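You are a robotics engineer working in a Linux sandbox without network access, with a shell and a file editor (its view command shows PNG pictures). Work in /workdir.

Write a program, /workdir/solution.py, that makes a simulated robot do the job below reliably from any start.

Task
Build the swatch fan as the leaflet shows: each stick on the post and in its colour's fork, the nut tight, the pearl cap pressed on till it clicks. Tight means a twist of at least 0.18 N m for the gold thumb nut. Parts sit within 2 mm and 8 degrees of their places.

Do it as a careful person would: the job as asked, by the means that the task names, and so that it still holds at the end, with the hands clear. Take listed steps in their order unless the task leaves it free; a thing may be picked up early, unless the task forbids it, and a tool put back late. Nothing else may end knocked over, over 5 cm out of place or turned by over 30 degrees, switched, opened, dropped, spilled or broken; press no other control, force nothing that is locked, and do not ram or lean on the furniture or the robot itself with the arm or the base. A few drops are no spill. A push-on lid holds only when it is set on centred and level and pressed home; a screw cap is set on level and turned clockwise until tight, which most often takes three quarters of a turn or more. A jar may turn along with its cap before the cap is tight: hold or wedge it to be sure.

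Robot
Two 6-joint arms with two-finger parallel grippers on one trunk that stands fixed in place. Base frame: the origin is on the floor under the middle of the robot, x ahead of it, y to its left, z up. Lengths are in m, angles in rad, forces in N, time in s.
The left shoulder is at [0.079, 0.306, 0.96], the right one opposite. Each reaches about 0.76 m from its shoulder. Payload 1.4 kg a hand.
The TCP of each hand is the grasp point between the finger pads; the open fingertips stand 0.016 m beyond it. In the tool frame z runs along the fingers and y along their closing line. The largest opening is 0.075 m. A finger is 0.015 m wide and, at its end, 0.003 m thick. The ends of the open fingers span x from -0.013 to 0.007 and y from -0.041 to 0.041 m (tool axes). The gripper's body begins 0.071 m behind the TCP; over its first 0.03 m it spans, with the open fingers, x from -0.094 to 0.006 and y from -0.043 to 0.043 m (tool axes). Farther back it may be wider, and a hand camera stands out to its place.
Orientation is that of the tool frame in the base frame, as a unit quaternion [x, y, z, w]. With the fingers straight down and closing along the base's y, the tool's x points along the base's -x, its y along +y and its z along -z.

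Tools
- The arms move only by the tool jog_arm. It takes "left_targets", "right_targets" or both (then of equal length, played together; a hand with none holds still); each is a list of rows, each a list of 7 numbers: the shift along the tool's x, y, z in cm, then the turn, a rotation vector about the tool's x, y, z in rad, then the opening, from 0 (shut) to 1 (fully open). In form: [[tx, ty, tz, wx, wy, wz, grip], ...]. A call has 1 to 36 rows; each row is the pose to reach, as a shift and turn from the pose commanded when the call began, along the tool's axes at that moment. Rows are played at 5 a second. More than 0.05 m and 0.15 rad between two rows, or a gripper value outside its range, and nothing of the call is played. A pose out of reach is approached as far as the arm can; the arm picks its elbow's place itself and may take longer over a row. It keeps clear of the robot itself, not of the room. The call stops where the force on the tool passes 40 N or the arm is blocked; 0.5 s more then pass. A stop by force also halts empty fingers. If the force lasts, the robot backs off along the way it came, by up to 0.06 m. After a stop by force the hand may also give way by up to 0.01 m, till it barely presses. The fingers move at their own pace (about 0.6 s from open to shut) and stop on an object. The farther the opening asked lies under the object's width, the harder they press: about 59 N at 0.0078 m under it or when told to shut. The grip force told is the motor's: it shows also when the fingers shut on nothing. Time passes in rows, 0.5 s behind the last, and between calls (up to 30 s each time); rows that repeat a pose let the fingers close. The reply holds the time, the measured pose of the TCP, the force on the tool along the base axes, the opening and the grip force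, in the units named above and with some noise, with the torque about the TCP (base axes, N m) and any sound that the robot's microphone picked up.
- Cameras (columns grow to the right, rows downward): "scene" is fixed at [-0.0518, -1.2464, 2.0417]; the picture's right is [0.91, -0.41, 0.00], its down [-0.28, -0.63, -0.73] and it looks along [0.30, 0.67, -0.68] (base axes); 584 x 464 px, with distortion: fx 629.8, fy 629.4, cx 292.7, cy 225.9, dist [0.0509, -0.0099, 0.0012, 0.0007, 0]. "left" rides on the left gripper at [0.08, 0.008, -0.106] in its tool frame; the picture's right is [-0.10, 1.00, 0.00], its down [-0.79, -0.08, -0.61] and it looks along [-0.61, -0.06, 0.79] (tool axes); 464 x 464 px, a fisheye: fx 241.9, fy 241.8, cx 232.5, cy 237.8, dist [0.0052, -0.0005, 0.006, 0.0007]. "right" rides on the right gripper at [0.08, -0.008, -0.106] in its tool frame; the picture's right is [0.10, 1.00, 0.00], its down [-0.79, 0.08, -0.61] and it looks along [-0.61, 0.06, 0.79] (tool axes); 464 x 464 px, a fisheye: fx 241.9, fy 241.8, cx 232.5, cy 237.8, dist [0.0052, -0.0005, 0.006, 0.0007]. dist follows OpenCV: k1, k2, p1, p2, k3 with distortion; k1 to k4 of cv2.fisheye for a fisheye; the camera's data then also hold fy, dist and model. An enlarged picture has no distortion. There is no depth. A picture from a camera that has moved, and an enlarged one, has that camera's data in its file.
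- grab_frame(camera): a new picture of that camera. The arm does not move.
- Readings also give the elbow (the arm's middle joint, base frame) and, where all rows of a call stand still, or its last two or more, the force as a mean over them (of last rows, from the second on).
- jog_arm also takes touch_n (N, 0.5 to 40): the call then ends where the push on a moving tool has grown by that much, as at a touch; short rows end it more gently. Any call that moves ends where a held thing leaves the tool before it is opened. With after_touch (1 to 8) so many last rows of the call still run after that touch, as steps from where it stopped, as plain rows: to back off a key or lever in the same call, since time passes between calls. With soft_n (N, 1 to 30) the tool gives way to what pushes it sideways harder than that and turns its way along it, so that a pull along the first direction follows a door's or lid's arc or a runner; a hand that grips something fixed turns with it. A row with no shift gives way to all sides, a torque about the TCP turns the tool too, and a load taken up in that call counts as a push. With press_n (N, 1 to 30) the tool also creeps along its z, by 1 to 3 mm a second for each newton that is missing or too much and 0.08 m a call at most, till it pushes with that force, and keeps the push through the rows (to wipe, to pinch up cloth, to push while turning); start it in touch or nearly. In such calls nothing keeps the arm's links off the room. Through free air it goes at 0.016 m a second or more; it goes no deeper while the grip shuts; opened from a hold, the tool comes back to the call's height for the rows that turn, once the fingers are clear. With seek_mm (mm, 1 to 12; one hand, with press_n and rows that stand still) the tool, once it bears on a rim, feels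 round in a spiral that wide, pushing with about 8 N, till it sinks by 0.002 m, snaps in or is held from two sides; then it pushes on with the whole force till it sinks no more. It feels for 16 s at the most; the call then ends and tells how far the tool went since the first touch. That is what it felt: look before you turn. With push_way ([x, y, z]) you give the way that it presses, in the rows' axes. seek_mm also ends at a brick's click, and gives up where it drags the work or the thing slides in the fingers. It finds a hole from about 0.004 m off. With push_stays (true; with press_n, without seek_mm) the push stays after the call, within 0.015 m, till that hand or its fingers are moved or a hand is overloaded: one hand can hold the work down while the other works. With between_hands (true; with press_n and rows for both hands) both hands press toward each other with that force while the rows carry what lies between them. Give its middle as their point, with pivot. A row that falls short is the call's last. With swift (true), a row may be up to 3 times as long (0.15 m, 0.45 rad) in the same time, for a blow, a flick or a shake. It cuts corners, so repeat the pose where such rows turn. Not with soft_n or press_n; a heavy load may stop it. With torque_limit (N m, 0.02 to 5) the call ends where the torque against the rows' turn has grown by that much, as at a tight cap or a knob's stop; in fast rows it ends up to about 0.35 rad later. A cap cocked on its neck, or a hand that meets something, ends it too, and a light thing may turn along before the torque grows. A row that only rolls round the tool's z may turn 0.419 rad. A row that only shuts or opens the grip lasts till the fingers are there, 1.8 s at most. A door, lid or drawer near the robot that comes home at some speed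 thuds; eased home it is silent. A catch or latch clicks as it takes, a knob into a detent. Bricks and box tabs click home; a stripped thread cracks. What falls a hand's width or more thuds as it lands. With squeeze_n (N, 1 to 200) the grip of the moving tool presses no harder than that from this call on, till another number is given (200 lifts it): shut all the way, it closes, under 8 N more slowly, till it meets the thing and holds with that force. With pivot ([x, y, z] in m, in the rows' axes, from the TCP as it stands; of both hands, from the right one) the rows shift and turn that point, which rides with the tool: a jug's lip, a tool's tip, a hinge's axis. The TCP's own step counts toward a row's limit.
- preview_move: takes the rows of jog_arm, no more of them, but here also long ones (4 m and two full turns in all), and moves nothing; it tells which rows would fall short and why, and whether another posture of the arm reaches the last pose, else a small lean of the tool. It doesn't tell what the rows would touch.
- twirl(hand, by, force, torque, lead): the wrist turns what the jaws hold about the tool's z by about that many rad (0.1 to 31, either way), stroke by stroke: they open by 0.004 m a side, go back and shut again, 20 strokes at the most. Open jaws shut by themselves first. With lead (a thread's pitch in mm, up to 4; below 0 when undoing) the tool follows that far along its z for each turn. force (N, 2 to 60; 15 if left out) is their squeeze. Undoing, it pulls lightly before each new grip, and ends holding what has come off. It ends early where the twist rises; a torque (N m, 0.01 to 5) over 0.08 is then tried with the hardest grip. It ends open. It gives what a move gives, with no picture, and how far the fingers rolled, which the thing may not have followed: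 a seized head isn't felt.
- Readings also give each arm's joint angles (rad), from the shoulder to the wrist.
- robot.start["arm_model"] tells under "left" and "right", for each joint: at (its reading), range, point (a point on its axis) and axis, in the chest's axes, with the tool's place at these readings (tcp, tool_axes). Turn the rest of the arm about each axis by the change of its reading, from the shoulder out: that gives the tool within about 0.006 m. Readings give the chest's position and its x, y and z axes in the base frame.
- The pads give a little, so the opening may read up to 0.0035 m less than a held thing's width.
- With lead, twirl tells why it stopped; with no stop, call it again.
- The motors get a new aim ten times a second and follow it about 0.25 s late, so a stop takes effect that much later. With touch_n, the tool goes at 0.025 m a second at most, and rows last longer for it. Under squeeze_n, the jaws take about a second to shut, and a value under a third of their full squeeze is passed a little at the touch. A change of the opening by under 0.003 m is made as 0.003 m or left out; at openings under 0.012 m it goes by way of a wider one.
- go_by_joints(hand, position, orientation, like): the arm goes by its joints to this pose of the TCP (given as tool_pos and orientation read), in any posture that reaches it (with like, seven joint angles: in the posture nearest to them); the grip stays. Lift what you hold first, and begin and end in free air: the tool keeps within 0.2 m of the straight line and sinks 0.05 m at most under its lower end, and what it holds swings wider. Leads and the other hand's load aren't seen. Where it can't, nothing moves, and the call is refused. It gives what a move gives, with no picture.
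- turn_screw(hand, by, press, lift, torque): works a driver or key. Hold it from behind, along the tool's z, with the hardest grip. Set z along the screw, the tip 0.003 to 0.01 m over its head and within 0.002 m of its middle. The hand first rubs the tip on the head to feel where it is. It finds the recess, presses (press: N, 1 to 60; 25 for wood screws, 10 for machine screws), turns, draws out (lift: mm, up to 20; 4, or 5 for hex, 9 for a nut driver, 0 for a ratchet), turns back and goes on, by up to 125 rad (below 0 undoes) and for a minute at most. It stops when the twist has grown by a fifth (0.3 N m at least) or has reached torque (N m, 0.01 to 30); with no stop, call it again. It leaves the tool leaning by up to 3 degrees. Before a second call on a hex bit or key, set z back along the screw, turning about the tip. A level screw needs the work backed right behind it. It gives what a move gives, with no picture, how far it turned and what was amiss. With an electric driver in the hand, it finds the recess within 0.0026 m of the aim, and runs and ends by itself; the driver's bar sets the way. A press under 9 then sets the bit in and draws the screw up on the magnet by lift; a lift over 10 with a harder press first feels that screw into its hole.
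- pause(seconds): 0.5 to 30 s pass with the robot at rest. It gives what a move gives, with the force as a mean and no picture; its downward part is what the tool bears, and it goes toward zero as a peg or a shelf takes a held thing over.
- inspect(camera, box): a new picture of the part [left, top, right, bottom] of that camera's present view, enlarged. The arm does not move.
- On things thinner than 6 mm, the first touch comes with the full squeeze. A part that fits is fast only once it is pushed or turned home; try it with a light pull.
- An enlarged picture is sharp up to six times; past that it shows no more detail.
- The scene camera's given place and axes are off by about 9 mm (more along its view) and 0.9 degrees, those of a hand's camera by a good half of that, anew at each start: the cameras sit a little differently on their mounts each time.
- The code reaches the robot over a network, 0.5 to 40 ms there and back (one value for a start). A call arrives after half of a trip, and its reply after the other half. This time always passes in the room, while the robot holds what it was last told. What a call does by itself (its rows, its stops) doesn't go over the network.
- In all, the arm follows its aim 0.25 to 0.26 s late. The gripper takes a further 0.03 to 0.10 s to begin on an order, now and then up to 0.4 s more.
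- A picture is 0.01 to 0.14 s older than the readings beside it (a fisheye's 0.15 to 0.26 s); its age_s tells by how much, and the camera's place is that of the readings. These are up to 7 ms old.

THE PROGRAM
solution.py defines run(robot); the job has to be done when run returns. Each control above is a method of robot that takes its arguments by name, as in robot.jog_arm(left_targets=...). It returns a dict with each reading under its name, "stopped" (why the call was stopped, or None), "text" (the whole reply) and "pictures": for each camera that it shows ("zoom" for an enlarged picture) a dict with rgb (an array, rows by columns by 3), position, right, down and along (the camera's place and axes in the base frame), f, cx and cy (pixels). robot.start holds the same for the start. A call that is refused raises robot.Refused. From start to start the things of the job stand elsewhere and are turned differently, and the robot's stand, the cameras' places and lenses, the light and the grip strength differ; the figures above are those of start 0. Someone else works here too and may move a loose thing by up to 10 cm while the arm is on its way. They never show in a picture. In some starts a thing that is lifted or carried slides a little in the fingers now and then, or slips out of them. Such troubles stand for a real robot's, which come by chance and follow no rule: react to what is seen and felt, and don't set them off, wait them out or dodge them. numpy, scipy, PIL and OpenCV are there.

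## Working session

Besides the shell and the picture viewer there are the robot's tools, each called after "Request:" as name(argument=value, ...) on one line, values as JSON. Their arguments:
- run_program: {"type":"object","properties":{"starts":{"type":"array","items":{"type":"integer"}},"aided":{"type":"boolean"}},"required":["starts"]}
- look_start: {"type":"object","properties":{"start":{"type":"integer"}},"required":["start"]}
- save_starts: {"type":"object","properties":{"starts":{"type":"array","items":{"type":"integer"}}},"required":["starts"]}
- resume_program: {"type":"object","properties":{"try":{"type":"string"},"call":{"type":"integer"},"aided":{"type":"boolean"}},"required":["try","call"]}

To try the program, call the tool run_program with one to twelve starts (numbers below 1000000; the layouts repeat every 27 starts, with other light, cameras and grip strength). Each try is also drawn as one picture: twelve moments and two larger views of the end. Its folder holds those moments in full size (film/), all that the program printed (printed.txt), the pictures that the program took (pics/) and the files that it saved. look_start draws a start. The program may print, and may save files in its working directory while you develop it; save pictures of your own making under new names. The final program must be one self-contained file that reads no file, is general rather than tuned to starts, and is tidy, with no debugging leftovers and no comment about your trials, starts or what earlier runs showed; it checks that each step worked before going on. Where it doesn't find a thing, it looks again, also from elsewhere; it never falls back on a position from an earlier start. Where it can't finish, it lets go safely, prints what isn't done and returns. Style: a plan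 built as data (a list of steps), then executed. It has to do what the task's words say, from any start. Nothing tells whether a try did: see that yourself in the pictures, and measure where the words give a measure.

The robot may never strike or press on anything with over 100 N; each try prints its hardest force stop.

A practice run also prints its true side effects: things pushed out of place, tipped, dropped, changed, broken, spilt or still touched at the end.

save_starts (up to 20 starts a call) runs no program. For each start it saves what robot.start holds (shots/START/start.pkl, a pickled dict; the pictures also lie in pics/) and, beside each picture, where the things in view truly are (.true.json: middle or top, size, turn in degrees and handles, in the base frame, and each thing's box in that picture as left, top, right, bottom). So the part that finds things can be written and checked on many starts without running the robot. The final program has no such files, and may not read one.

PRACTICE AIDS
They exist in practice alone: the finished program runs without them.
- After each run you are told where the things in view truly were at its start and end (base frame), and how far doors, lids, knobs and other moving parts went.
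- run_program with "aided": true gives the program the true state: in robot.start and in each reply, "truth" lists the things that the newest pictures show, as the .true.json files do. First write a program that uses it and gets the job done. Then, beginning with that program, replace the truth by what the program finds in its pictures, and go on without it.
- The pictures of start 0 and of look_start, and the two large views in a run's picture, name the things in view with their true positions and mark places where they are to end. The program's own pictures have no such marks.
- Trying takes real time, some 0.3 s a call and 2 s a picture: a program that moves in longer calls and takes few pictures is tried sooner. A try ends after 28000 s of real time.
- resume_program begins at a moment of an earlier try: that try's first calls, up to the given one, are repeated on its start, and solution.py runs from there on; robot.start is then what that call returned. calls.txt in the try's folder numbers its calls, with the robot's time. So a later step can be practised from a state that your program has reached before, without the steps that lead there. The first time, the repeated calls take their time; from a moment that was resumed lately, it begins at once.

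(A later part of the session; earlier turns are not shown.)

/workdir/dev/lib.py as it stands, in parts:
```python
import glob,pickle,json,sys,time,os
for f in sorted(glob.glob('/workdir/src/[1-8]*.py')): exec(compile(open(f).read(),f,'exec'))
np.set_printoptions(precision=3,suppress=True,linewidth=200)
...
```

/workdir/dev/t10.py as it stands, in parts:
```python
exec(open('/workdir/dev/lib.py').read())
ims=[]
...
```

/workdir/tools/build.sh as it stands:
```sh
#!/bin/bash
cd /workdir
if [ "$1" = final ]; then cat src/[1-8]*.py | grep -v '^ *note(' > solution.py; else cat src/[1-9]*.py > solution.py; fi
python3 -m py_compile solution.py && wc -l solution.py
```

```bash
cd /workdir; cat src/70_hub.py src/80_plan.py src/90_dev.py
```

```text
    # ------------------------------------------------------------ cover, nut and cap: finding and fetching

    def take_stock(self):
        """Notes what lies on the table now that the sticks are gone."""
        views = [self.survey(self.use(arm), number) for arm, number in zip(self.arms[:1] + 3 * self.arms[1:], (0, 1, 3, 0))]
        self.seek_stand((2, 0.5), views[1:])
        self.obstacles = clutter(views, self.stand, self.front, self.laid)

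    def seek_part(self, part):
        """Looks for a part all over the table."""
        area = Area((self.front, WORK_X[1]), WORK_Y, 2 * MM)
        for number, side in ((0, 1), (3, 1), (2, 1), (1, 1), (4, 1), (0, 0), (1, 0), (3, 0), (4, 0), (2, 0)):
            arm = self.use(self.arms[side])
            view = self.survey(arm, number)
            for place, score in round_spots(view, part, area, 5):
                if score > 0.3:
                    zoom = arm.look(place, 80 * MM)
                    fit, = find_part([zoom], part, [place], 5)
                    note('  spot', part.name, place * 1e3, score, quality(zoom, part, fit), is_part(zoom, part, fit))
                    if is_part(zoom, part, fit):
                        self.parts[part] = zoom.at_height(fit.pose[:3, 3], (place[2] + fit.pose[2, 3]) / 2)
                        return
        raise Trouble(f"the {part.name} is nowhere to be seen")

    def measure(self, part):
        """How a part lies, from two close views.  Returns its pose and the views."""
        for _ in range(3):
            if part not in self.parts:
                self.seek_part(part)
            place = self.parts.pop(part)
            arm = self.use(min(self.arms, key=lambda arm: norm(place[:2] - arm.chain.points[0, :2])))
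            tries = grid(span(75, 15), [10, 20, 30, 40], [0.2, 0.24, 0.29, 0.35])
            poses = watching(arm, place, arm.chain.bearing(place) + tries[:, 0] * DEG, tries[:, 1] * DEG, tries[:, 2])
            fine = (arm.room(poses) > 0.08) & (poses[:, 2, 3] > TRAVEL)
            if not fine.any():
                raise Trouble(f"the {part.name} is out of reach")
            poses, cost = poses[fine], 3 * tries[fine, 2] + np.abs(tries[fine, 1] - 25) / 100
            sights = unit((poses @ arm.mount)[:, :3, 3] - place)
            merits = np.minimum(norm(sights[:, None] - sights), 0.85) - cost[:, None] - cost
            views = []
            for index in np.unravel_index(merits.argmax(), merits.shape):
                arm.travel(poses[index], FULL_OPENING)
                views.append(arm.look(place, 90 * MM))
            fits = find_part(views, part, [place, place], 10)
            pose = sighted_from(views, fits)
            note('  measured', part.name, pose[:3, 3] * 1e3, 'tilt', [round(tilt_of(f.pose) / DEG) for f in fits], [round(quality(v, part, f), 2) for v, f in zip(views, fits)])
            if any(is_part(view, part, fit) for view, fit in zip(views, fits)):
                self.parts[part] = pose[:3, 3]
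                if min(quality(view, part, fit) for view, fit in zip(views, fits)) > 0.35:
                    return pose, views
        raise Trouble(f"it cannot be made out how the {part.name} lies")

    def headroom(self, poses):
        """How far the gripper's body and the camera stay above what is on the table."""
        points = carry(poses, HAND)
        things = cKDTree(np.vstack([self.obstacles, [[9, 9]]])).query(points[..., :2])[0]
        post = norm(points[..., :2] - self.stand[:2, 3])
        ground = np.select([post < 25 * MM, post < 135 * MM, things < 12 * MM], [PIN_TOP, 46 * MM, 21 * MM], 0)
        return (points[..., 2] - TABLE - ground).min(-1)

    def best_grip(self, part, pose, views, failed):
        """The arm and the tool's pose with which to take a part, so that it can be stood up if need be."""
        axis = pose[:3, 2]
        yaws = span(175, 7) * DEG
        if tilt_of(pose) < UPRIGHT:
            axis = np.array([0, 0, 1.0])
        elif norm(axis[:2]) > 0.2:
            yaws = np.arctan2(axis[1], axis[0]) + np.add.outer([0, np.pi], span(10, 10) * DEG).ravel()
        cost = 3 * footing(views, part, pose, yaws) + sum(np.exp(-(np.sin(yaws - yaw) / 0.4) ** 2) for yaw in failed)
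        tries = grid(np.arange(len(yaws)), TILTS)
        yaw, pitch, cost = yaws[tries[:, 0].astype(int)], tries[:, 1], cost[tries[:, 0].astype(int)]
        grips = part_grip(part, pose, yaw, pitch)
        tilts = np.arccos(np.clip((axis @ grips[:, :3, :3]) @ downward((0, 0, 0), 0, TILTS)[:, 2, :3].T, -1, 1))
        cost += (tilts / 0.8 + (TILTS / 2) ** 2).min(1) + (pitch / 2) ** 2 + 0.4 * (np.abs(pitch) > DEG)
        cost += 30 * np.maximum(12 * MM - self.headroom(grips), 0)
        options = []
        for arm in self.arms:
            room = np.minimum(arm.room(grips), arm.room(raised(grips, 55 * MM)) + 0.03)
            costs = np.where((room > 0.04) & (self.headroom(grips) > -3 * MM), cost - np.minimum(room, 0.25), np.inf)
            options.append((costs.min() + 0.2 * (arm.side == "left"), arm, costs.argmin()))
        least, arm, best = min(options, key=lambda option: option[0])
        note('  grip', arm.side, 'yaw', round(yaw[best] / DEG), 'pitch', round(pitch[best] / DEG), 'cost', least, 'footing', footing(views, part, pose, yaw[best:best + 1]), 'headroom', self.headroom(grips[best]))
        if not np.isfinite(least):
            raise Trouble(f"the {part.name} is out of reach")
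        return arm, yaw[best], pitch[best]

    def take_part(self, arm, part, pose, yaw, pitch):
        """Grips and lifts the part.  Returns its pose in the hand, or None."""
        opening = 2 * part.radius + 9 * MM
        self.use(arm).travel(raised(part_grip(part, pose, yaw, pitch), 30 * MM), opening)
        for done in range(4):
            view = arm.look(pose[:3, 3], 65 * MM)
            fit = fit_part(view, part, pose, 4 if done else 7, (1.5, 4))
            if not is_part(view, part, fit, 0.45):
                note('  not seen', quality(view, part, fit))
                return None
            pose = frame(pose[:3, :3], view.at_height(fit.pose[:3, 3], pose[2, 3]))
            off = gap(view.tool, part_grip(part, pose, yaw, pitch))[:3]
            note('  at part', quality(view, part, fit), off * 1e3, 'depth', (fit.pose[2, 3] - pose[2, 3]) * 1e3)
            if norm(off) < 1.6 * MM or done == 3:
                break
            (arm.settle if off[2] < -10 * MM or off[2] > -2 * MM else arm.ease)(part_grip(part, pose, yaw, pitch))
        if norm(off) > 3 * MM:
            return None
        arm.grip(0)
        note('  width', arm.width)
        if not part.fills(arm.width):
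            arm.grip(opening)
            return None
        self.load = Load(arm, arm.aimed, opening)
        del self.parts[part]
        held = inv(view.tool) @ pose
        held[1, 3] = 0
        arm.move(raised(arm.aimed, 25 * MM), step=8 * MM)
        return held

    def see_held(self, arm, part, held):
        """The part's pose in the hand, which may have changed."""
        if not part.fills(arm.width):
            raise Trouble(f"the {part.name} slipped out of the fingers")
        view = arm.look(carry(arm.pose, held[:3, 3]), 60 * MM)
        fit = fit_part(view, part, view.tool @ held, 4, (1.5, 5))
        if not is_part(view, part, fit, 0.7):
            other, = find_part([view], part, [carry(view.tool, held[:3, 3])], 7)
            fit = max(fit, other, key=partial(merit, view, part))
        seen = inv(view.tool) @ fit.pose
        note('    held', quality(view, part, fit), seen[:3, 3] * 1e3, seen[:3, 2], 'was', held[:3, 3] * 1e3)
        if not is_part(view, part, fit, 0.45):
            raise Trouble(f"the {part.name} is not seen in the hand")
        sight = unit(seen[:3, 3] - arm.camera_on_tool()[:3, 3])
        slide = seen[:3, 3] - held[:3, 3]
        across = slide - sight * (slide @ sight)
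        turned = norm(seen[:3, 2] - held[:3, 2]) > 4.5 * DEG
        return frame((seen if turned else held)[:3, :3], held[:3, 3] + (across if norm(across) < 1.5 * MM else slide))

    def stand_up(self, arm, part, held):
        """Sets the held part down on the bare table, as upright as the hand can turn it."""
        places = grid(np.arange(self.front + 0.04, 0.5, 0.01), arm.sign * np.arange(0.04, 0.43, 0.01))
        free = cKDTree(np.vstack([self.obstacles, [[9, 9]]])).query(places)[0]
        free = np.min([free, norm(places - self.stand[:2, 3]) - 0.14, places[:, 0] - self.front], 0)
        away = norm(places - arm.chain.points[0, :2])
        places = places[np.argsort(np.abs(away - 0.36) - 6 * np.minimum(free, 0.055))[:12]]
        tries = grid(np.arange(len(places)), span(60, 20) * DEG, TILTS)
        places, pitch = places[tries[:, 0].astype(int)], tries[:, 2]
        poses = downward((0, 0, 0), arm.chain.bearing(places) + tries[:, 1], pitch)
        poses[:, :2, 3] = places - (poses @ held)[:, :2, 3]
        poses[:, 2, 3] = TABLE - carry(poses, np.vstack([carry(held, part.hull[::5]), FINGERTIP]))[..., 2].min(1)
        tilts = np.arccos(np.clip((poses @ held)[:, 2, 2], -1, 1))
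        room = np.minimum(arm.room(poses), arm.room(raised(poses, 55 * MM)) + 0.03)
        cost = tilts / 0.8 + (pitch / 2) ** 2 + 0.1 * np.abs(tries[:, 1]) + 0.005 * tries[:, 0] - np.minimum(room, 0.2)
        cost += 30 * np.maximum(12 * MM - self.headroom(poses), 0) + 100 * (room < 0.04)
        best = poses[cost.argmin()]
        note('  stand up at', best[:3, 3] * 1e3, 'pitch', round(pitch[cost.argmin()] / DEG), 'tilt', tilts[cost.argmin()] / DEG, 'cost', cost.min(), 'headroom', self.headroom(best))
        self.load = self.load._replace(place=best)
        self.parts[part] = (best @ held)[:3, 3]
        self.put_back()

    def fetch(self, part):
        """Gets the part into a hand, both upright.  Returns the arm and the part's pose in the hand."""
        failed = []
        for _ in range(9):
            pose, views = self.measure(part)
            if part is COVER and pose[2, 2] < 0:
                pose = pose @ turn("x", np.pi)
            if tilt_of(pose) < UPRIGHT:
                pose = shift(*pose[:3, 3])
            arm, yaw, pitch = self.best_grip(part, pose, views, failed)
            ready = tilt_of(pose) < UPRIGHT and abs(pitch) < DEG
            if ready and self.bring_post(arm):
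                continue
            held = self.take_part(arm, part, pose, yaw, pitch)
            if held is None:
                failed.append(yaw)
                arm.rise()
                continue
            held = self.see_held(arm, part, held)
            if ready and held[2, 2] < -np.cos(UPRIGHT):
                return arm, held
            self.stand_up(arm, part, held)
            failed = []
        raise Trouble(f"the {part.name} could not be picked up")

    # ------------------------------------------------------------ cover, nut and cap: fitting

    def post(self, height):
        return np.r_[self.stand[:2, 3], self.stand[2, 3] + height]

    def bring_post(self, arm):
        """Slides the stand nearer if this arm's upright hand has little play over the post.  Tells if it did."""
        if len(arm.yaws(self.post(PIN_TOP))) > 15:
            return False
        place = self.free_place([arm])
        if norm(place - self.stand[:2, 3]) > 12 * MM:
            self.move_stand(turn("z", yaw_of(self.stand), (*place, TABLE)))
            return True
        if len(arm.yaws(self.post(PIN_TOP))) < 2:
            raise Trouble("the post is out of reach")
        return False

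    def see_stand(self, arm, reach=5):
        """Finds the stand in this arm's view.  Returns how far it is from where it was."""
        view = arm.look()
        fit = fit_stand(view, self.stand, self.laid, reach)
        if not is_stand(fit, self.laid):
            fit = find_stand(view, self.laid, (1.5, 0.3), [self.stand[:2, 3]])
        if not fit:
            raise Trouble("the stand is not where it was")
        moved, self.stand = norm(gap(self.stand, fit.pose)[:2]), fit.pose
        note('    stand', round(fit.support, 2), self.stand[:3, 3] * 1e3, yaw_of(self.stand) / DEG)
        return moved

    def height_on_post(self, arm, part):
        """The height of the part's foot over the table if it is on the post, else None."""
        yaws = arm.yaws(self.post(PIN_TOP))
        yaw = yaws[len(yaws) // 2] if len(yaws) else arm.chain.bearing(self.post(0))
        for _ in range(2):
            self.use(arm).travel(watching(arm, self.post(60 * MM), yaw, 25 * DEG, 0.19), FULL_OPENING)
            if self.see_stand(arm, 8) < 15 * MM:
                break
        view = arm.look(self.post(65 * MM), 75 * MM)
        pose = shift(*self.post(60 * MM + part.height / 2))
        pose = search(view, part.model, pose, nudges(span(1, 1), span(19, 0.5)), 0.6 * MM)[0]
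        fit = refine([view], part.model, pose, spread(1, 2, 1, 1), 1.2 * MM)
        toward = unit((view.eye - pose[:3, 3])[:2])
        beyond = (fit.pose[:2, 3] - self.stand[:2, 3]) @ toward / ((view.eye - fit.pose[:3, 3])[:2] @ toward)
        height = (fit.pose[:3, 3] - beyond * (view.eye - fit.pose[:3, 3]))[2] - self.stand[2, 3] - part.height / 2
        note('  on post', part.name, quality(view, part, fit), 'height', height * 1e3, (fit.pose[:3, 3] - self.post(part.height / 2)) * 1e3, tilt_of(fit.pose) / DEG)
        return height if is_part(view, part, fit, 0.5) else None

    def over_post(self, held, yaw, height, part, aside=(0, 0, 0)):
        """The tool's pose that holds the part upright over the post, its foot at that height."""
        lean = np.arctan2(held[0, 2], -held[2, 2])
        return downward(self.post(height + part.height / 2) + aside, yaw, lean) @ shift(*-held[:3, 3])

    def foot(self, arm, part, held):
        return carry(arm.pose, held[:3, 3])[2] - part.height / 2 - self.stand[2, 3]

    def thread_on(self, part):
        """Fetches the part and feels it onto the pin.  Returns the arm, the part's pose in the hand and the yaw."""
        arm, held = self.fetch(part)
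        for _ in range(3):
            yaws = arm.yaws(self.post(PIN_TOP))
            if not len(yaws):
                raise Trouble("the post is out of reach")
            yaw = yaws[len(yaws) * 3 // 4] if part is NUT else yaws[len(yaws) // 2]
            arm.travel(self.over_post(held, yaw, PIN_TOP + 16 * MM, part))
            held = self.see_held(arm, part, held)
            if self.see_stand(arm, 8) < 15 * MM:
                break
        beside = 4.5 * MM * heading(yaw + np.pi / 2)
        for count in range(16):
            aside = beside if count % 4 == 0 else 0.6 * MM * (count > 1) * heading(2.4 * count)
            arm.settle(self.over_post(held, yaw, PIN_TOP + 6 * MM, part, aside), step=6 * MM)
            if self.see_stand(arm, 0) > 5 * MM:
                raise Trouble("the stand is not where it was")
            held = self.see_held(arm, part, held)
            if held[2, 2] > -np.cos(12 * DEG):
                raise Trouble(f"the {part.name} has turned in the fingers")
            goal = self.over_post(held, yaw, PIN_TOP - 8 * MM, part, aside)
            arm.ease(goal)
            over = self.foot(arm, part, held) - PIN_TOP
            note('  try', count, (carry(arm.pose, held[:3, 3]) - self.post(PIN_TOP + part.height / 2)) * 1e3, arm.reply[arm.side + '_ft_force'])
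            if count % 4 == 0:
                sight = unit(held[:3, 3] - arm.camera_on_tool()[:3, 3])
                held = shift(*sight / sight[2] * np.clip(over, -4 * MM, 4 * MM)) @ held
                continue
            if over > -2 * MM:
                steps = np.arange(1, 25)
                ways = 4 * MM * np.sin(np.pi * steps / 24)[:, None] * heading(steps * np.pi / 4 + count)
                arm.go(arm.follow(frame(goal[:3, :3], goal[:3, 3] + ways)))
                note('  circled', (carry(arm.pose, held[:3, 3]) - self.post(PIN_TOP + part.height / 2)) * 1e3)
            if self.foot(arm, part, held) < PIN_TOP - 2 * MM:
                self.load = None
                return arm, held, yaw
        raise Trouble(f"the {part.name} does not go onto the pin")

    def release(self, arm, opening):
        """Takes all push off what is held, and opens the fingers."""
        arm.go(arm.line(arm.pose, 8 * MM) if norm(gap(arm.pose, arm.aimed)[:3]) > 4 * MM else [arm.aim])
        arm.grip(opening)

    def fit_cover(self):
        arm = self.arms[1]
        if not self.again or self.height_on_post(arm, COVER) is None:
            arm, held, yaw = self.thread_on(COVER)
            arm.ease(self.over_post(held, yaw, SLEEVE_TOP, COVER))
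            self.release(arm, 45 * MM)
        height = self.height_on_post(arm, COVER)
        if height is None or abs(height - SLEEVE_TOP) > 3 * MM:
            raise Trouble("the hub cover does not lie on the sticks")

    def start_nut(self):
        """Lowers the nut to the thread and turns it in under a light push."""
        arm = self.arms[1]
        if not self.again or self.height_on_post(arm, NUT) is None:
            arm, held, yaw = self.thread_on(NUT)
            arm.ease(self.over_post(held, yaw, THREAD_TOP - 7 * MM, NUT))
            note('  nut at', self.foot(arm, NUT, held) * 1e3)
            yaws = np.r_[np.arange(yaw, arm.yaws(self.post(PIN_TOP))[0], -0.12), arm.yaws(self.post(PIN_TOP))[0]]
            arm.play(arm.follow(self.over_post(held, yaws, THREAD_TOP - 7 * MM, NUT)), torque_limit=0.15)
            self.release(arm, 42 * MM)
        height = self.height_on_post(arm, NUT)
        if height is None or height > THREAD_TOP + 3 * MM:
            raise Trouble("the thumb nut is not on its thread")

    def tighten_nut(self):
        """Runs the nut down stroke by stroke, until it takes the twist that is asked for."""
        arm = max(self.arms[::-1], key=lambda arm: len(arm.yaws(self.post(PIN_TOP))))
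        self.bring_post(arm)
        if self.height_on_post(arm, NUT) is None:
            raise Trouble("the thumb nut is not seen on the post")
        yaws = arm.yaws(self.post(PIN_TOP))
        if len(yaws) < 6:
            raise Trouble("the hand has no room to turn the nut")
        height = THREAD_TOP + 2.5 * MM + TIP
        arm.travel(downward(self.post(height + 30 * MM), yaws[-1]), 42 * MM)
        if self.see_stand(arm) > 6 * MM:
            raise Trouble("the stand is not where it was")
        arm.settle(downward(self.post(height), yaws[-1]))
        stroke = np.linspace(yaws[-1], yaws[0], int((yaws[-1] - yaws[0]) / 0.125) + 2)
        for count in range(int(70 / (yaws[-1] - yaws[0]))):
            arm.grip(0)
            if not NUT.fills(arm.width):
                raise Trouble("the fingers missed the thumb nut")
            push = 6 * MM if count < 2 else MM
            stopped = arm.play(arm.follow(downward(self.post(height - push), stroke)), torque_limit=0.12)
            note('  stroke', count, stopped, (arm.pose[:3, 3] - self.post(height)) * 1e3, arm.twist, arm.reply['time'])
            tight = (stopped or arm.twist > 0.12) and self.wring(arm, height, yaws[0])
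            self.release(arm, 42 * MM)
            if tight:
                break
            back = stroke[stroke > yaws[-1] - (yaws[-1] - yaw_of(arm.aimed) - np.pi) % (2 * np.pi)][::-1]
            if arm.play(arm.calmed(arm.follow(downward(self.post(height), np.r_[back[2::2], yaws[-1]]))), swift=True):
                raise Trouble("the hand was stopped at the nut")
        else:
            raise Trouble("the thumb nut does not come tight")
        height = self.height_on_post(arm, NUT)
        if height is None or height > SLEEVE_TOP + COVER.height + 2.5 * MM:
            raise Trouble("the thumb nut has not come down on the cover")

    def wring(self, arm, height, last):
        """Turns the gripped nut on in small steps, bearing down so that the stand stays.  Tells if it got tight."""
        yaw = last + (yaw_of(arm.pose) + np.pi - last + 0.3) % (2 * np.pi) - 0.3
        slack = 0
        while yaw > last and slack < 8:
            yaw -= 0.05 if arm.twist < 0.6 * TIGHT else 0.025
            arm.move(downward(self.post(height - 12 * MM), yaw), step=6 * MM)
            note('    wring', yaw / DEG, gap(arm.aimed, arm.pose)[5] / DEG, arm.twist, arm.reply[arm.side + '_ft_force'], (arm.pose[:3, 3] - self.post(height)) * 1e3)
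            if arm.twist > TIGHT:
                return True
            slack += arm.twist < 0.1
        return False

    def fit_cap(self):
        arm = self.arms[1]
        height = self.height_on_post(arm, CAP) if self.again else None
        if height is None:
            arm, held, yaw = self.thread_on(CAP)
        else:
            yaws = arm.yaws(self.post(PIN_TOP))
            yaw, held = yaws[len(yaws) // 2], turn("y", np.pi, (0, 0, TIP - CAP.bite + MM))
            arm.travel(self.over_post(held, yaw, height + 25 * MM, CAP), 30 * MM)
            arm.settle(self.over_post(held, yaw, height, CAP))
            arm.grip(0)
        arm.heard = ""
        for depth in np.arange(12, 100, 6) * MM:
            arm.move(self.over_post(held, yaw, PIN_TOP - depth, CAP), step=3 * MM)
            force = arm.reply[arm.side + "_ft_force"][2]
            note('  press', depth * 1e3, (carry(arm.pose, held[:3, 3]) - self.post(CAP.height / 2)) * 1e3, arm.reply[arm.side + '_ft_force'], arm.pose[:2, 2] / DEG)
            if "click" in arm.heard or force > 34:
                break
        self.release(arm, 30 * MM)
        height = self.height_on_post(arm, CAP)
        if "click" not in arm.heard or height is None:
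            raise Trouble("the pearl cap has not clicked home")

    # ------------------------------------------------------------ when something goes wrong

    def put_back(self):
        """Lays down what a hand holds."""
        arm, place, opening = self.load
        if arm.width > 4 * MM:
            arm.travel(raised(place, 20 * MM))
            arm.ease(place)
        self.load = None
        arm.grip(opening)
        arm.move(raised(arm.aimed, 20 * MM), step=8 * MM)

    def let_go(self):
        """Leaves both hands empty and up in the air."""
        if self.load:
            try:
                self.put_back()
            except (Trouble, self.robot.Refused):
                self.load = None
        for arm in self.arms:
            if not arm.parked:
                if not arm.opening:
                    self.release(arm, arm.width + 12 * MM)
                arm.rise()


# ---------------------------------------------------------------- the plan

def plan(job):
    """The steps: a name, what to call, and its arguments."""
    return [
        ("find the fingertips", job.learn_hands),
        ("calibrate the arms", job.calibrate),
        ("find the sticks", job.find_sticks),
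        ("bring the stand within reach", job.face_stand, range(5)),
        *[(f"lay the {NAMES[number]} stick", job.lay_stick, number) for number in range(5)],
        ("turn the stand", job.face_stand, range(5, 10)),
        *[(f"lay the {NAMES[number]} stick", job.lay_stick, number) for number in range(5, 10)],
        ("look over the table", job.take_stock),
        ("put on the hub cover", job.fit_cover),
        ("put on the thumb nut", job.start_nut),
        ("tighten the thumb nut", job.tighten_nut),
        ("press on the pearl cap", job.fit_cap),
    ]


def attempt(job, step, arguments, tries=4):
    """Does a step, and does it again if it fails.  Returns the last trouble, or None."""
    for count in range(tries):
        job.again = count > 0
        try:
            if job.again:
                job.let_go()
                if job.front is not None:
                    job.look_at_stand(job.arms[count % 2])
            step(*arguments)
            return None
        except (Trouble, job.robot.Refused) as trouble:
            last = trouble
            note('TROUBLE', trouble)
    return last


def run(robot):
    job = Job(robot)
    steps = plan(job)
    for index, (name, step, *arguments) in enumerate(steps):
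        trouble = attempt(job, step, arguments)
        if trouble:
            print(f"Stopped because {trouble}. Not done: {'; '.join(left[0] for left in steps[index:])}.")
            break
        note('DONE', name, job)
    for last_step in (job.let_go, *(arm.park for arm in job.arms)):
        try:
            last_step()
        except (Trouble, robot.Refused) as trouble:
            print(f"The hands may not be clear: {trouble}.")


# ---- dev tail
import pickle, traceback, glob, io, os, time as _time
np.set_printoptions(precision=2, suppress=True, linewidth=220)
_OUT = open('out.txt', 'w'); _LOG = []; _STATE = {}
class _P(pickle.Pickler):
    def persistent_id(s, o):
        if isinstance(o, type) and globals().get(o.__name__) is o and o.__module__ == Job.__module__: return o.__name__
        if isinstance(o, _Rec): return '_robot'
        if isinstance(o, Part): return next(k for k in ('COVER', 'NUT', 'CAP') if globals()[k] is o)
class _U(pickle.Unpickler):
    def persistent_load(s, n): return _STATE['robot'] if n == '_robot' else globals()[n]
def note(*a):
    n = sum(1 for e in _LOG if e[2].get('pictures'))
    if isinstance(a[0], str) and a[0] == 'TROUBLE': print(*a)
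    if isinstance(a[0], str) and a[0] == 'DONE':
        job = a[2]; a = a[:2]
        last = _LOG[-1][2]
        with open(f'snap_{len(_LOG) - 1 + _STATE.get("base", 0):04d}.pkl', 'wb') as f:
            _P(f).dump((job, a[1], _STATE['robot'].start, len(_LOG) - 1 + _STATE.get('base', 0), _STATE.get('reading')))
    _OUT.write(f'[{len(_LOG) - 1}/{n - 1}] ' + ' '.join(('%.4g' % x if isinstance(x, float) else str(x)) for x in a) + '\n'); _OUT.flush()
class _Rec:
    def __init__(s, robot): s._r = robot; s.start = robot.start; s.Refused = robot.Refused; _LOG.append(('start', {}, robot.start))
    def __getattr__(s, name):
        def call(**kw):
            try: r = getattr(s._r, name)(**kw)
            except s.Refused as e:
                note('REFUSED', name, e); _LOG.append((name, kw, {'refused': str(e)})); raise
            _LOG.append((name, kw, r))
            x = [l for l in r.get('text', '').split('\n') if not l.startswith(('left_', 'right_', 'chest', 'time:')) and 'joints allow' not in l and l.strip()]
            if name not in ('grab_frame', 'inspect') and (x or r.get('stopped')): note('   >>', name, r.get('stopped') or '', ' | '.join(x)[:500])
            return r
        return call
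_run, _Job, _plan = run, Job, plan
def run(robot):
    global plan
    rec = _STATE['robot'] = _Rec(robot); t0 = _time.time()
    try:
        if os.path.exists('/workdir/dev/resume.txt') and robot.start.get('time', 1) > 0.5:
            job, done, start, base, _ = _U(open(open('/workdir/dev/resume.txt').read().strip(), 'rb')).load()
            rec.start = start; _STATE['base'] = base; _STATE['resumed'] = job
            fresh = Job(rec)
            for k, v in fresh.__dict__.items(): job.__dict__.setdefault(k, v)
            for a, b in zip(job.arms, fresh.arms):
                for k, v in b.__dict__.items(): a.__dict__.setdefault(k, v)
            def plan(j):
                j.__dict__ = job.__dict__
                steps = _plan(j)
                return steps[[s[0] for s in steps].index(done) + 1:]
        if os.path.exists('/workdir/dev/hook.py'): exec(open('/workdir/dev/hook.py').read(), globals())
        _run(rec)
    except Exception:
        note(traceback.format_exc()); print(traceback.format_exc()[-300:])
    finally:
        note('END real', _time.time() - t0, 'cpu', _time.process_time())
        pickle.dump(_LOG, open('log.pkl', 'wb'))
```

```bash
cd /workdir; python3 - <<'E'
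s=open('dev/lib.py').read()
s=s.replace("for f in sorted(glob.glob('/workdir/src/[1-8]*.py')): exec(compile(open(f).read(),f,'exec'))","exec(compile(''.join(open(f).read() for f in sorted(glob.glob('/workdir/src/[1-8]*.py'))),'all','exec'))")
open('dev/lib.py','w').write(s)
E
cat dev/p6.py; python3 dev/p6.py 2>&1 | tail -30; ls runs | tail -30
```

```text
from p1 import *
D=data(); poses=pickle.load(open('p1.pkl','rb')); yaws=np.arange(0,180,15)*DEG
for i in range(0,len(D),2):
    s,nm,_,part,tr=D[i]; o=[]
    for k in (i,i+1):
        v=D[k][2]; P=poses[k]
        o.append(footing([v],part,P,yaws))
    print(s,nm,np.round(o[0],2),'\n    ',np.round(o[1],2),round(carry(P,part.hull)[:,2].min(),3))
Traceback (most recent call last):
  File "/workdir/dev/p6.py", line 2, in <module>
    D=data(); poses=pickle.load(open('p1.pkl','rb')); yaws=np.arange(0,180,15)*DEG
                                ~~~~^^^^^^^^^^^^^^^
FileNotFoundError: [Errno 2] No such file or directory: 'p1.pkl'
008_start3
008_start5
009_start25
009_start33
009_start52
009_start6
010_start19
011_start1
011_start25
011_start6
012_start1
012_start6
013_start1
013_start10
013_start5
013_start6
014_start1
014_start10
014_start21
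014_start3
014_start5
014_start6
015_start6
016_start6
017_start6
018_start6
019_start6
020_start6
021_start6
022_start6
```

```bash
cd /workdir/dev; cat p1.py; python3 p6.py 2>&1 | tail -50
```

```text
from lib import *
def data():
    out=[]
    for s in (3,5,10,19):
        st=pickle.load(open(f'/workdir/shots/{s}/start.pkl','rb'))
        L=pickle.load(open(f'/workdir/runs/008_start{s}/log.pkl','rb')); pics={e[2]:e for e in L if e[0]=='pic'}
        for nm,part,name in (('h0',COVER,'hub cover'),('h1',COVER,'hub cover'),('n0',NUT,'gold thumb nut'),('n1',NUT,'gold thumb nut'),('c0',CAP,'pearl cap'),('c1',CAP,'pearl cap')):
            if part is COVER and s in(10,19): continue
            e=pics[nm]; A=Arm(Fake(st),e[1]); A.take(e[4]); v=View(e[3],A); tr={t['name']:t for t in e[5]}
            A.gain=np.full(3,1.2)
            out.append((s,nm,v,part,tr[name]))
    return out
if __name__=='__main__':
    ims=[]; res=[]
    for s,nm,v,part,tr in data():
        t=time.time(); c=np.array(tr['centre'])
        P,_=search(v,lambda eye:part.model(eye)[:48],shift(*c),nudges(span(26,1)),1.2*MM)
        f=find_part(v,part,P[:3,3],3)
        print(s,nm,'sup %.2f n%d merit %.1f tilt %.0f true %d'%(f.support,f.count,merit(v,part,f.pose)[0],tilt_of(f.pose)/DEG,tr['tilt']),(f.pose[:3,3]-c)*1e3,'%.1fs'%(time.time()-t))
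        im=overlay(v,part.model,f.pose,1.5); p=(v.pixels(f.pose[:3,3])*1.5).astype(int).clip(160,536); ims.append(label(im[p[1]-160:p[1]+160,p[0]-160:p[0]+160].copy(),f'{s} {nm}')); res.append(f.pose)
    show(ims,5); pickle.dump(res,open('p1.pkl','wb'))
3 h0 [0.06 0.18 0.33 0.52 0.74 0.84 0.88 0.8  0.51 0.27 0.07 0.05] 
     [0.1  0.14 0.26 0.4  0.55 0.68 0.78 0.68 0.51 0.3  0.19 0.14] 0.737
3 n0 [0.14 0.26 0.35 0.47 0.58 0.64 0.62 0.5  0.36 0.21 0.09 0.09] 
     [0.08 0.2  0.28 0.36 0.46 0.53 0.58 0.54 0.43 0.26 0.08 0.08] 0.753
3 c0 [0.63 0.58 0.51 0.41 0.36 0.46 0.52 0.64 0.77 0.81 0.76 0.69] 
     [0.82 0.72 0.57 0.45 0.4  0.43 0.45 0.57 0.75 0.91 0.97 0.9 ] 0.73
5 h0 [0.61 0.61 0.6  0.57 0.45 0.37 0.42 0.48 0.63 0.62 0.61 0.6 ] 
     [0.67 0.64 0.62 0.58 0.46 0.38 0.42 0.52 0.72 0.76 0.73 0.71] 0.735
5 n0 [0.54 0.58 0.6  0.55 0.51 0.45 0.39 0.36 0.35 0.37 0.4  0.48] 
     [0.52 0.63 0.64 0.59 0.56 0.5  0.43 0.32 0.21 0.08 0.13 0.38] 0.739
5 c0 [1.   0.99 0.95 0.9  0.85 0.79 0.77 0.82 0.87 0.93 0.98 1.  ] 
     [1.   1.   0.98 0.95 0.91 0.87 0.84 0.86 0.89 0.94 0.99 1.  ] 0.741
10 n0 [0.41 0.48 0.56 0.59 0.55 0.51 0.45 0.39 0.33 0.29 0.27 0.3 ] 
     [0.43 0.58 0.68 0.66 0.62 0.58 0.52 0.45 0.33 0.22 0.13 0.22] 0.739
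10 c0 [0.13 0.14 0.16 0.17 0.17 0.18 0.18 0.18 0.15 0.13 0.12 0.11] 
     [0.18 0.19 0.2  0.19 0.19 0.19 0.18 0.16 0.16 0.15 0.13 0.15] 0.732
19 n0 [0.47 0.49 0.52 0.58 0.64 0.7  0.73 0.65 0.59 0.53 0.47 0.46] 
     [0.56 0.62 0.63 0.66 0.73 0.77 0.82 0.77 0.68 0.56 0.51 0.56] 0.749
19 c0 [0.28 0.28 0.28 0.27 0.29 0.29 0.29 0.32 0.3  0.31 0.31 0.3 ] 
     [0.39 0.41 0.4  0.42 0.41 0.4  0.42 0.42 0.39 0.39 0.4  0.4 ] 0.738
```

View /workdir/m.png

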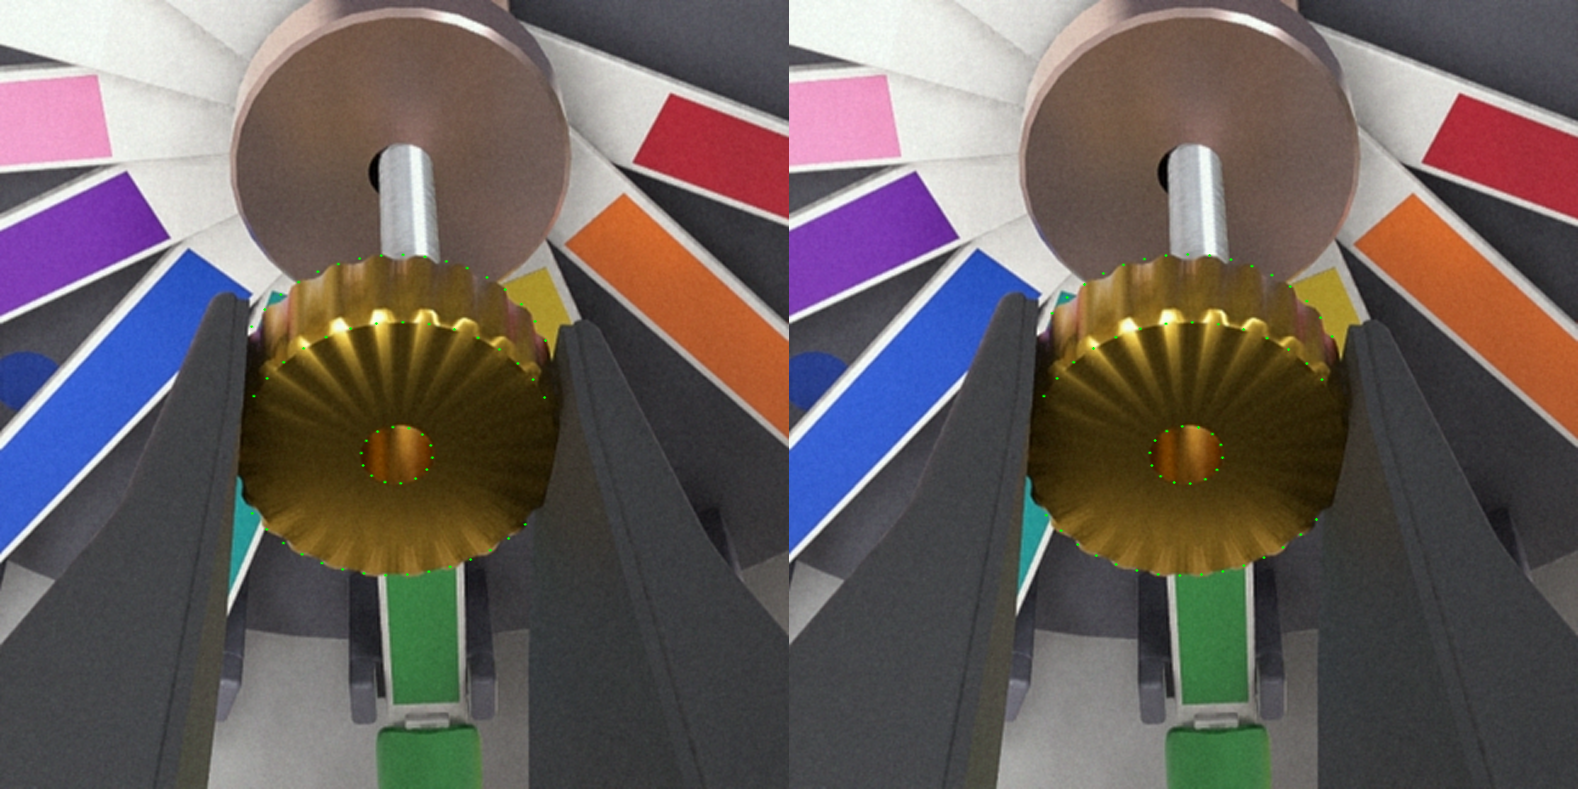

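```bash
cd /workdir; ls -la m.png; ls runs/014_start6/*.pkl runs/014_start21/*.pkl runs/014_start5/*.pkl runs/014_start3/*.pkl runs/014_start10/*.pkl runs/014_start1/*.pkl; tools/build.sh
```

```text
-rw-r--r-- 1 agent agent 1673454 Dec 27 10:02 m.png
runs/014_start1/log.pkl
runs/014_start1/snap_0008_0.00.pkl
runs/014_start1/snap_0038_0.00.pkl
runs/014_start1/snap_0058_0.00.pkl
runs/014_start10/log.pkl
runs/014_start10/snap_0008_0.00.pkl
runs/014_start10/snap_0038_0.00.pkl
runs/014_start10/snap_0056_0.00.pkl
runs/014_start10/snap_0082_0.00.pkl
runs/014_start10/snap_0118_0.00.pkl
runs/014_start10/snap_0146_0.00.pkl
runs/014_start10/snap_0186_0.00.pkl
runs/014_start21/log.pkl
runs/014_start21/snap_0010_0.00.pkl
runs/014_start21/snap_0040_0.00.pkl
runs/014_start21/snap_0059_0.00.pkl
runs/014_start21/snap_0086_0.00.pkl
runs/014_start21/snap_0110_0.00.pkl
runs/014_start21/snap_0138_0.00.pkl
runs/014_start21/snap_0168_0.00.pkl
runs/014_start21/snap_0194_0.00.pkl
runs/014_start21/snap_0213_0.00.pkl
runs/014_start21/snap_0233_0.00.pkl
runs/014_start21/snap_0267_0.00.pkl
runs/014_start21/snap_0297_0.00.pkl
runs/014_start21/snap_0322_0.00.pkl
runs/014_start21/snap_0348_0.00.pkl
runs/014_start3/log.pkl
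runs/014_start3/snap_0008_0.00.pkl
runs/014_start3/snap_0038_0.00.pkl
runs/014_start3/snap_0082_0.00.pkl
runs/014_start3/snap_0104_0.00.pkl
runs/014_start5/log.pkl
runs/014_start5/snap_0008_0.00.pkl
runs/014_start5/snap_0038_0.00.pkl
runs/014_start5/snap_0085_0.00.pkl
runs/014_start5/snap_0107_0.00.pkl
runs/014_start5/snap_0133_0.00.pkl
runs/014_start6/log.pkl
runs/014_start6/snap_0010_0.00.pkl
runs/014_start6/snap_0046_0.00.pkl
runs/014_start6/snap_0064_0.00.pkl
runs/014_start6/snap_0086_0.00.pkl
runs/014_start6/snap_0110_0.00.pkl
runs/014_start6/snap_0136_0.00.pkl
runs/014_start6/snap_0160_0.00.pkl
runs/014_start6/snap_0182_0.00.pkl
runs/014_start6/snap_0218_0.00.pkl
runs/014_start6/snap_0243_0.00.pkl
runs/014_start6/snap_0265_0.00.pkl
runs/014_start6/snap_0287_0.00.pkl
runs/014_start6/snap_0310_0.00.pkl
runs/014_start6/snap_0336_0.00.pkl
2103 solution.py
```

Request:
resume_program(try="014_start6", call=336, aided=true)

```text
start 6: the program ran to its end; ended at 1106 s after 324 calls; force stops 0; side effects: none; picture: runs/023_start6/film.png
truly, at the start (base frame, m): swatch fan stand middle [0.412, -0.019, 0.778], turned -104.0 degrees; red swatch stick middle [0.442, 0.196, 0.762], turned -91.0 degrees; orange swatch stick middle [0.469, -0.268, 0.762], turned -92.0 degrees; yellow swatch stick middle [0.443, 0.276, 0.762], turned -91.0 degrees; green swatch stick middle [0.47, -0.228, 0.762], turned -92.0 degrees; teal swatch stick middle [0.442, 0.156, 0.762], turned -91.0 degrees; blue swatch stick middle [0.466, -0.347, 0.762], turned -92.0 degrees; purple swatch stick middle [0.444, 0.316, 0.762], turned -91.0 degrees; pink swatch stick middle [0.467, -0.307, 0.762], turned -92.0 degrees; white swatch stick middle [0.471, -0.188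, 0.762], turned -92.0 degrees; black swatch stick middle [0.443, 0.236, 0.762], turned -91.0 degrees; hub cover middle [0.376, -0.204, 0.752], turned -92.0 degrees; gold thumb nut middle [0.374, -0.264, 0.754], turned -92.0 degrees; pearl cap middle [0.372, -0.324, 0.757], turned -92.0 degrees; stick board middle [0.451, 0.236, 0.75], turned -91.0 degrees; black powder jar middle [0.546, -0.54, 0.761], turned -90.0 degrees
truly, at the end (base frame, m): swatch fan stand middle [0.384, -0.002, 0.778], turned -72.0 degrees; red swatch stick middle [0.358, 0.048, 0.764], turned 27.0 degrees; orange swatch stick middle [0.378, 0.055, 0.766], turned 5.0 degrees; yellow swatch stick middle [0.4, 0.052, 0.768], turned -17.0 degrees; green swatch stick middle [0.419, 0.042, 0.77], turned -39.0 degrees; teal swatch stick middle [0.433, 0.025, 0.772], turned -61.0 degrees; blue swatch stick middle [0.44, 0.005, 0.774], turned -83.0 degrees; purple swatch stick middle [0.438, -0.017, 0.776], turned -105.0 degrees; pink swatch stick middle [0.429, -0.037, 0.778], turned -127.0 degrees; white swatch stick middle [0.412, -0.051, 0.78], turned -149.0 degrees; black swatch stick middle [0.392, -0.058, 0.782], turned -171.0 degrees; hub cover middle [0.384, -0.003, 0.788], turned -29.0 degrees; gold thumb nut middle [0.384, -0.002, 0.798], turned -62.0 degrees; pearl cap middle [0.384, -0.002, 0.816], turned -145.0 degrees; stick board middle [0.451, 0.236, 0.75], turned -91.0 degrees; nut and stick board middle [0.452, -0.267, 0.75], turned -92.0 degrees
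TROUBLE the pearl cap has not clicked home
TROUBLE the pearl cap has not clicked home
TROUBLE the pearl cap has not clicked home
TROUBLE the pearl cap has not clicked home
Stopped because the pearl cap has not clicked home. Not done: press on the pearl cap.
```

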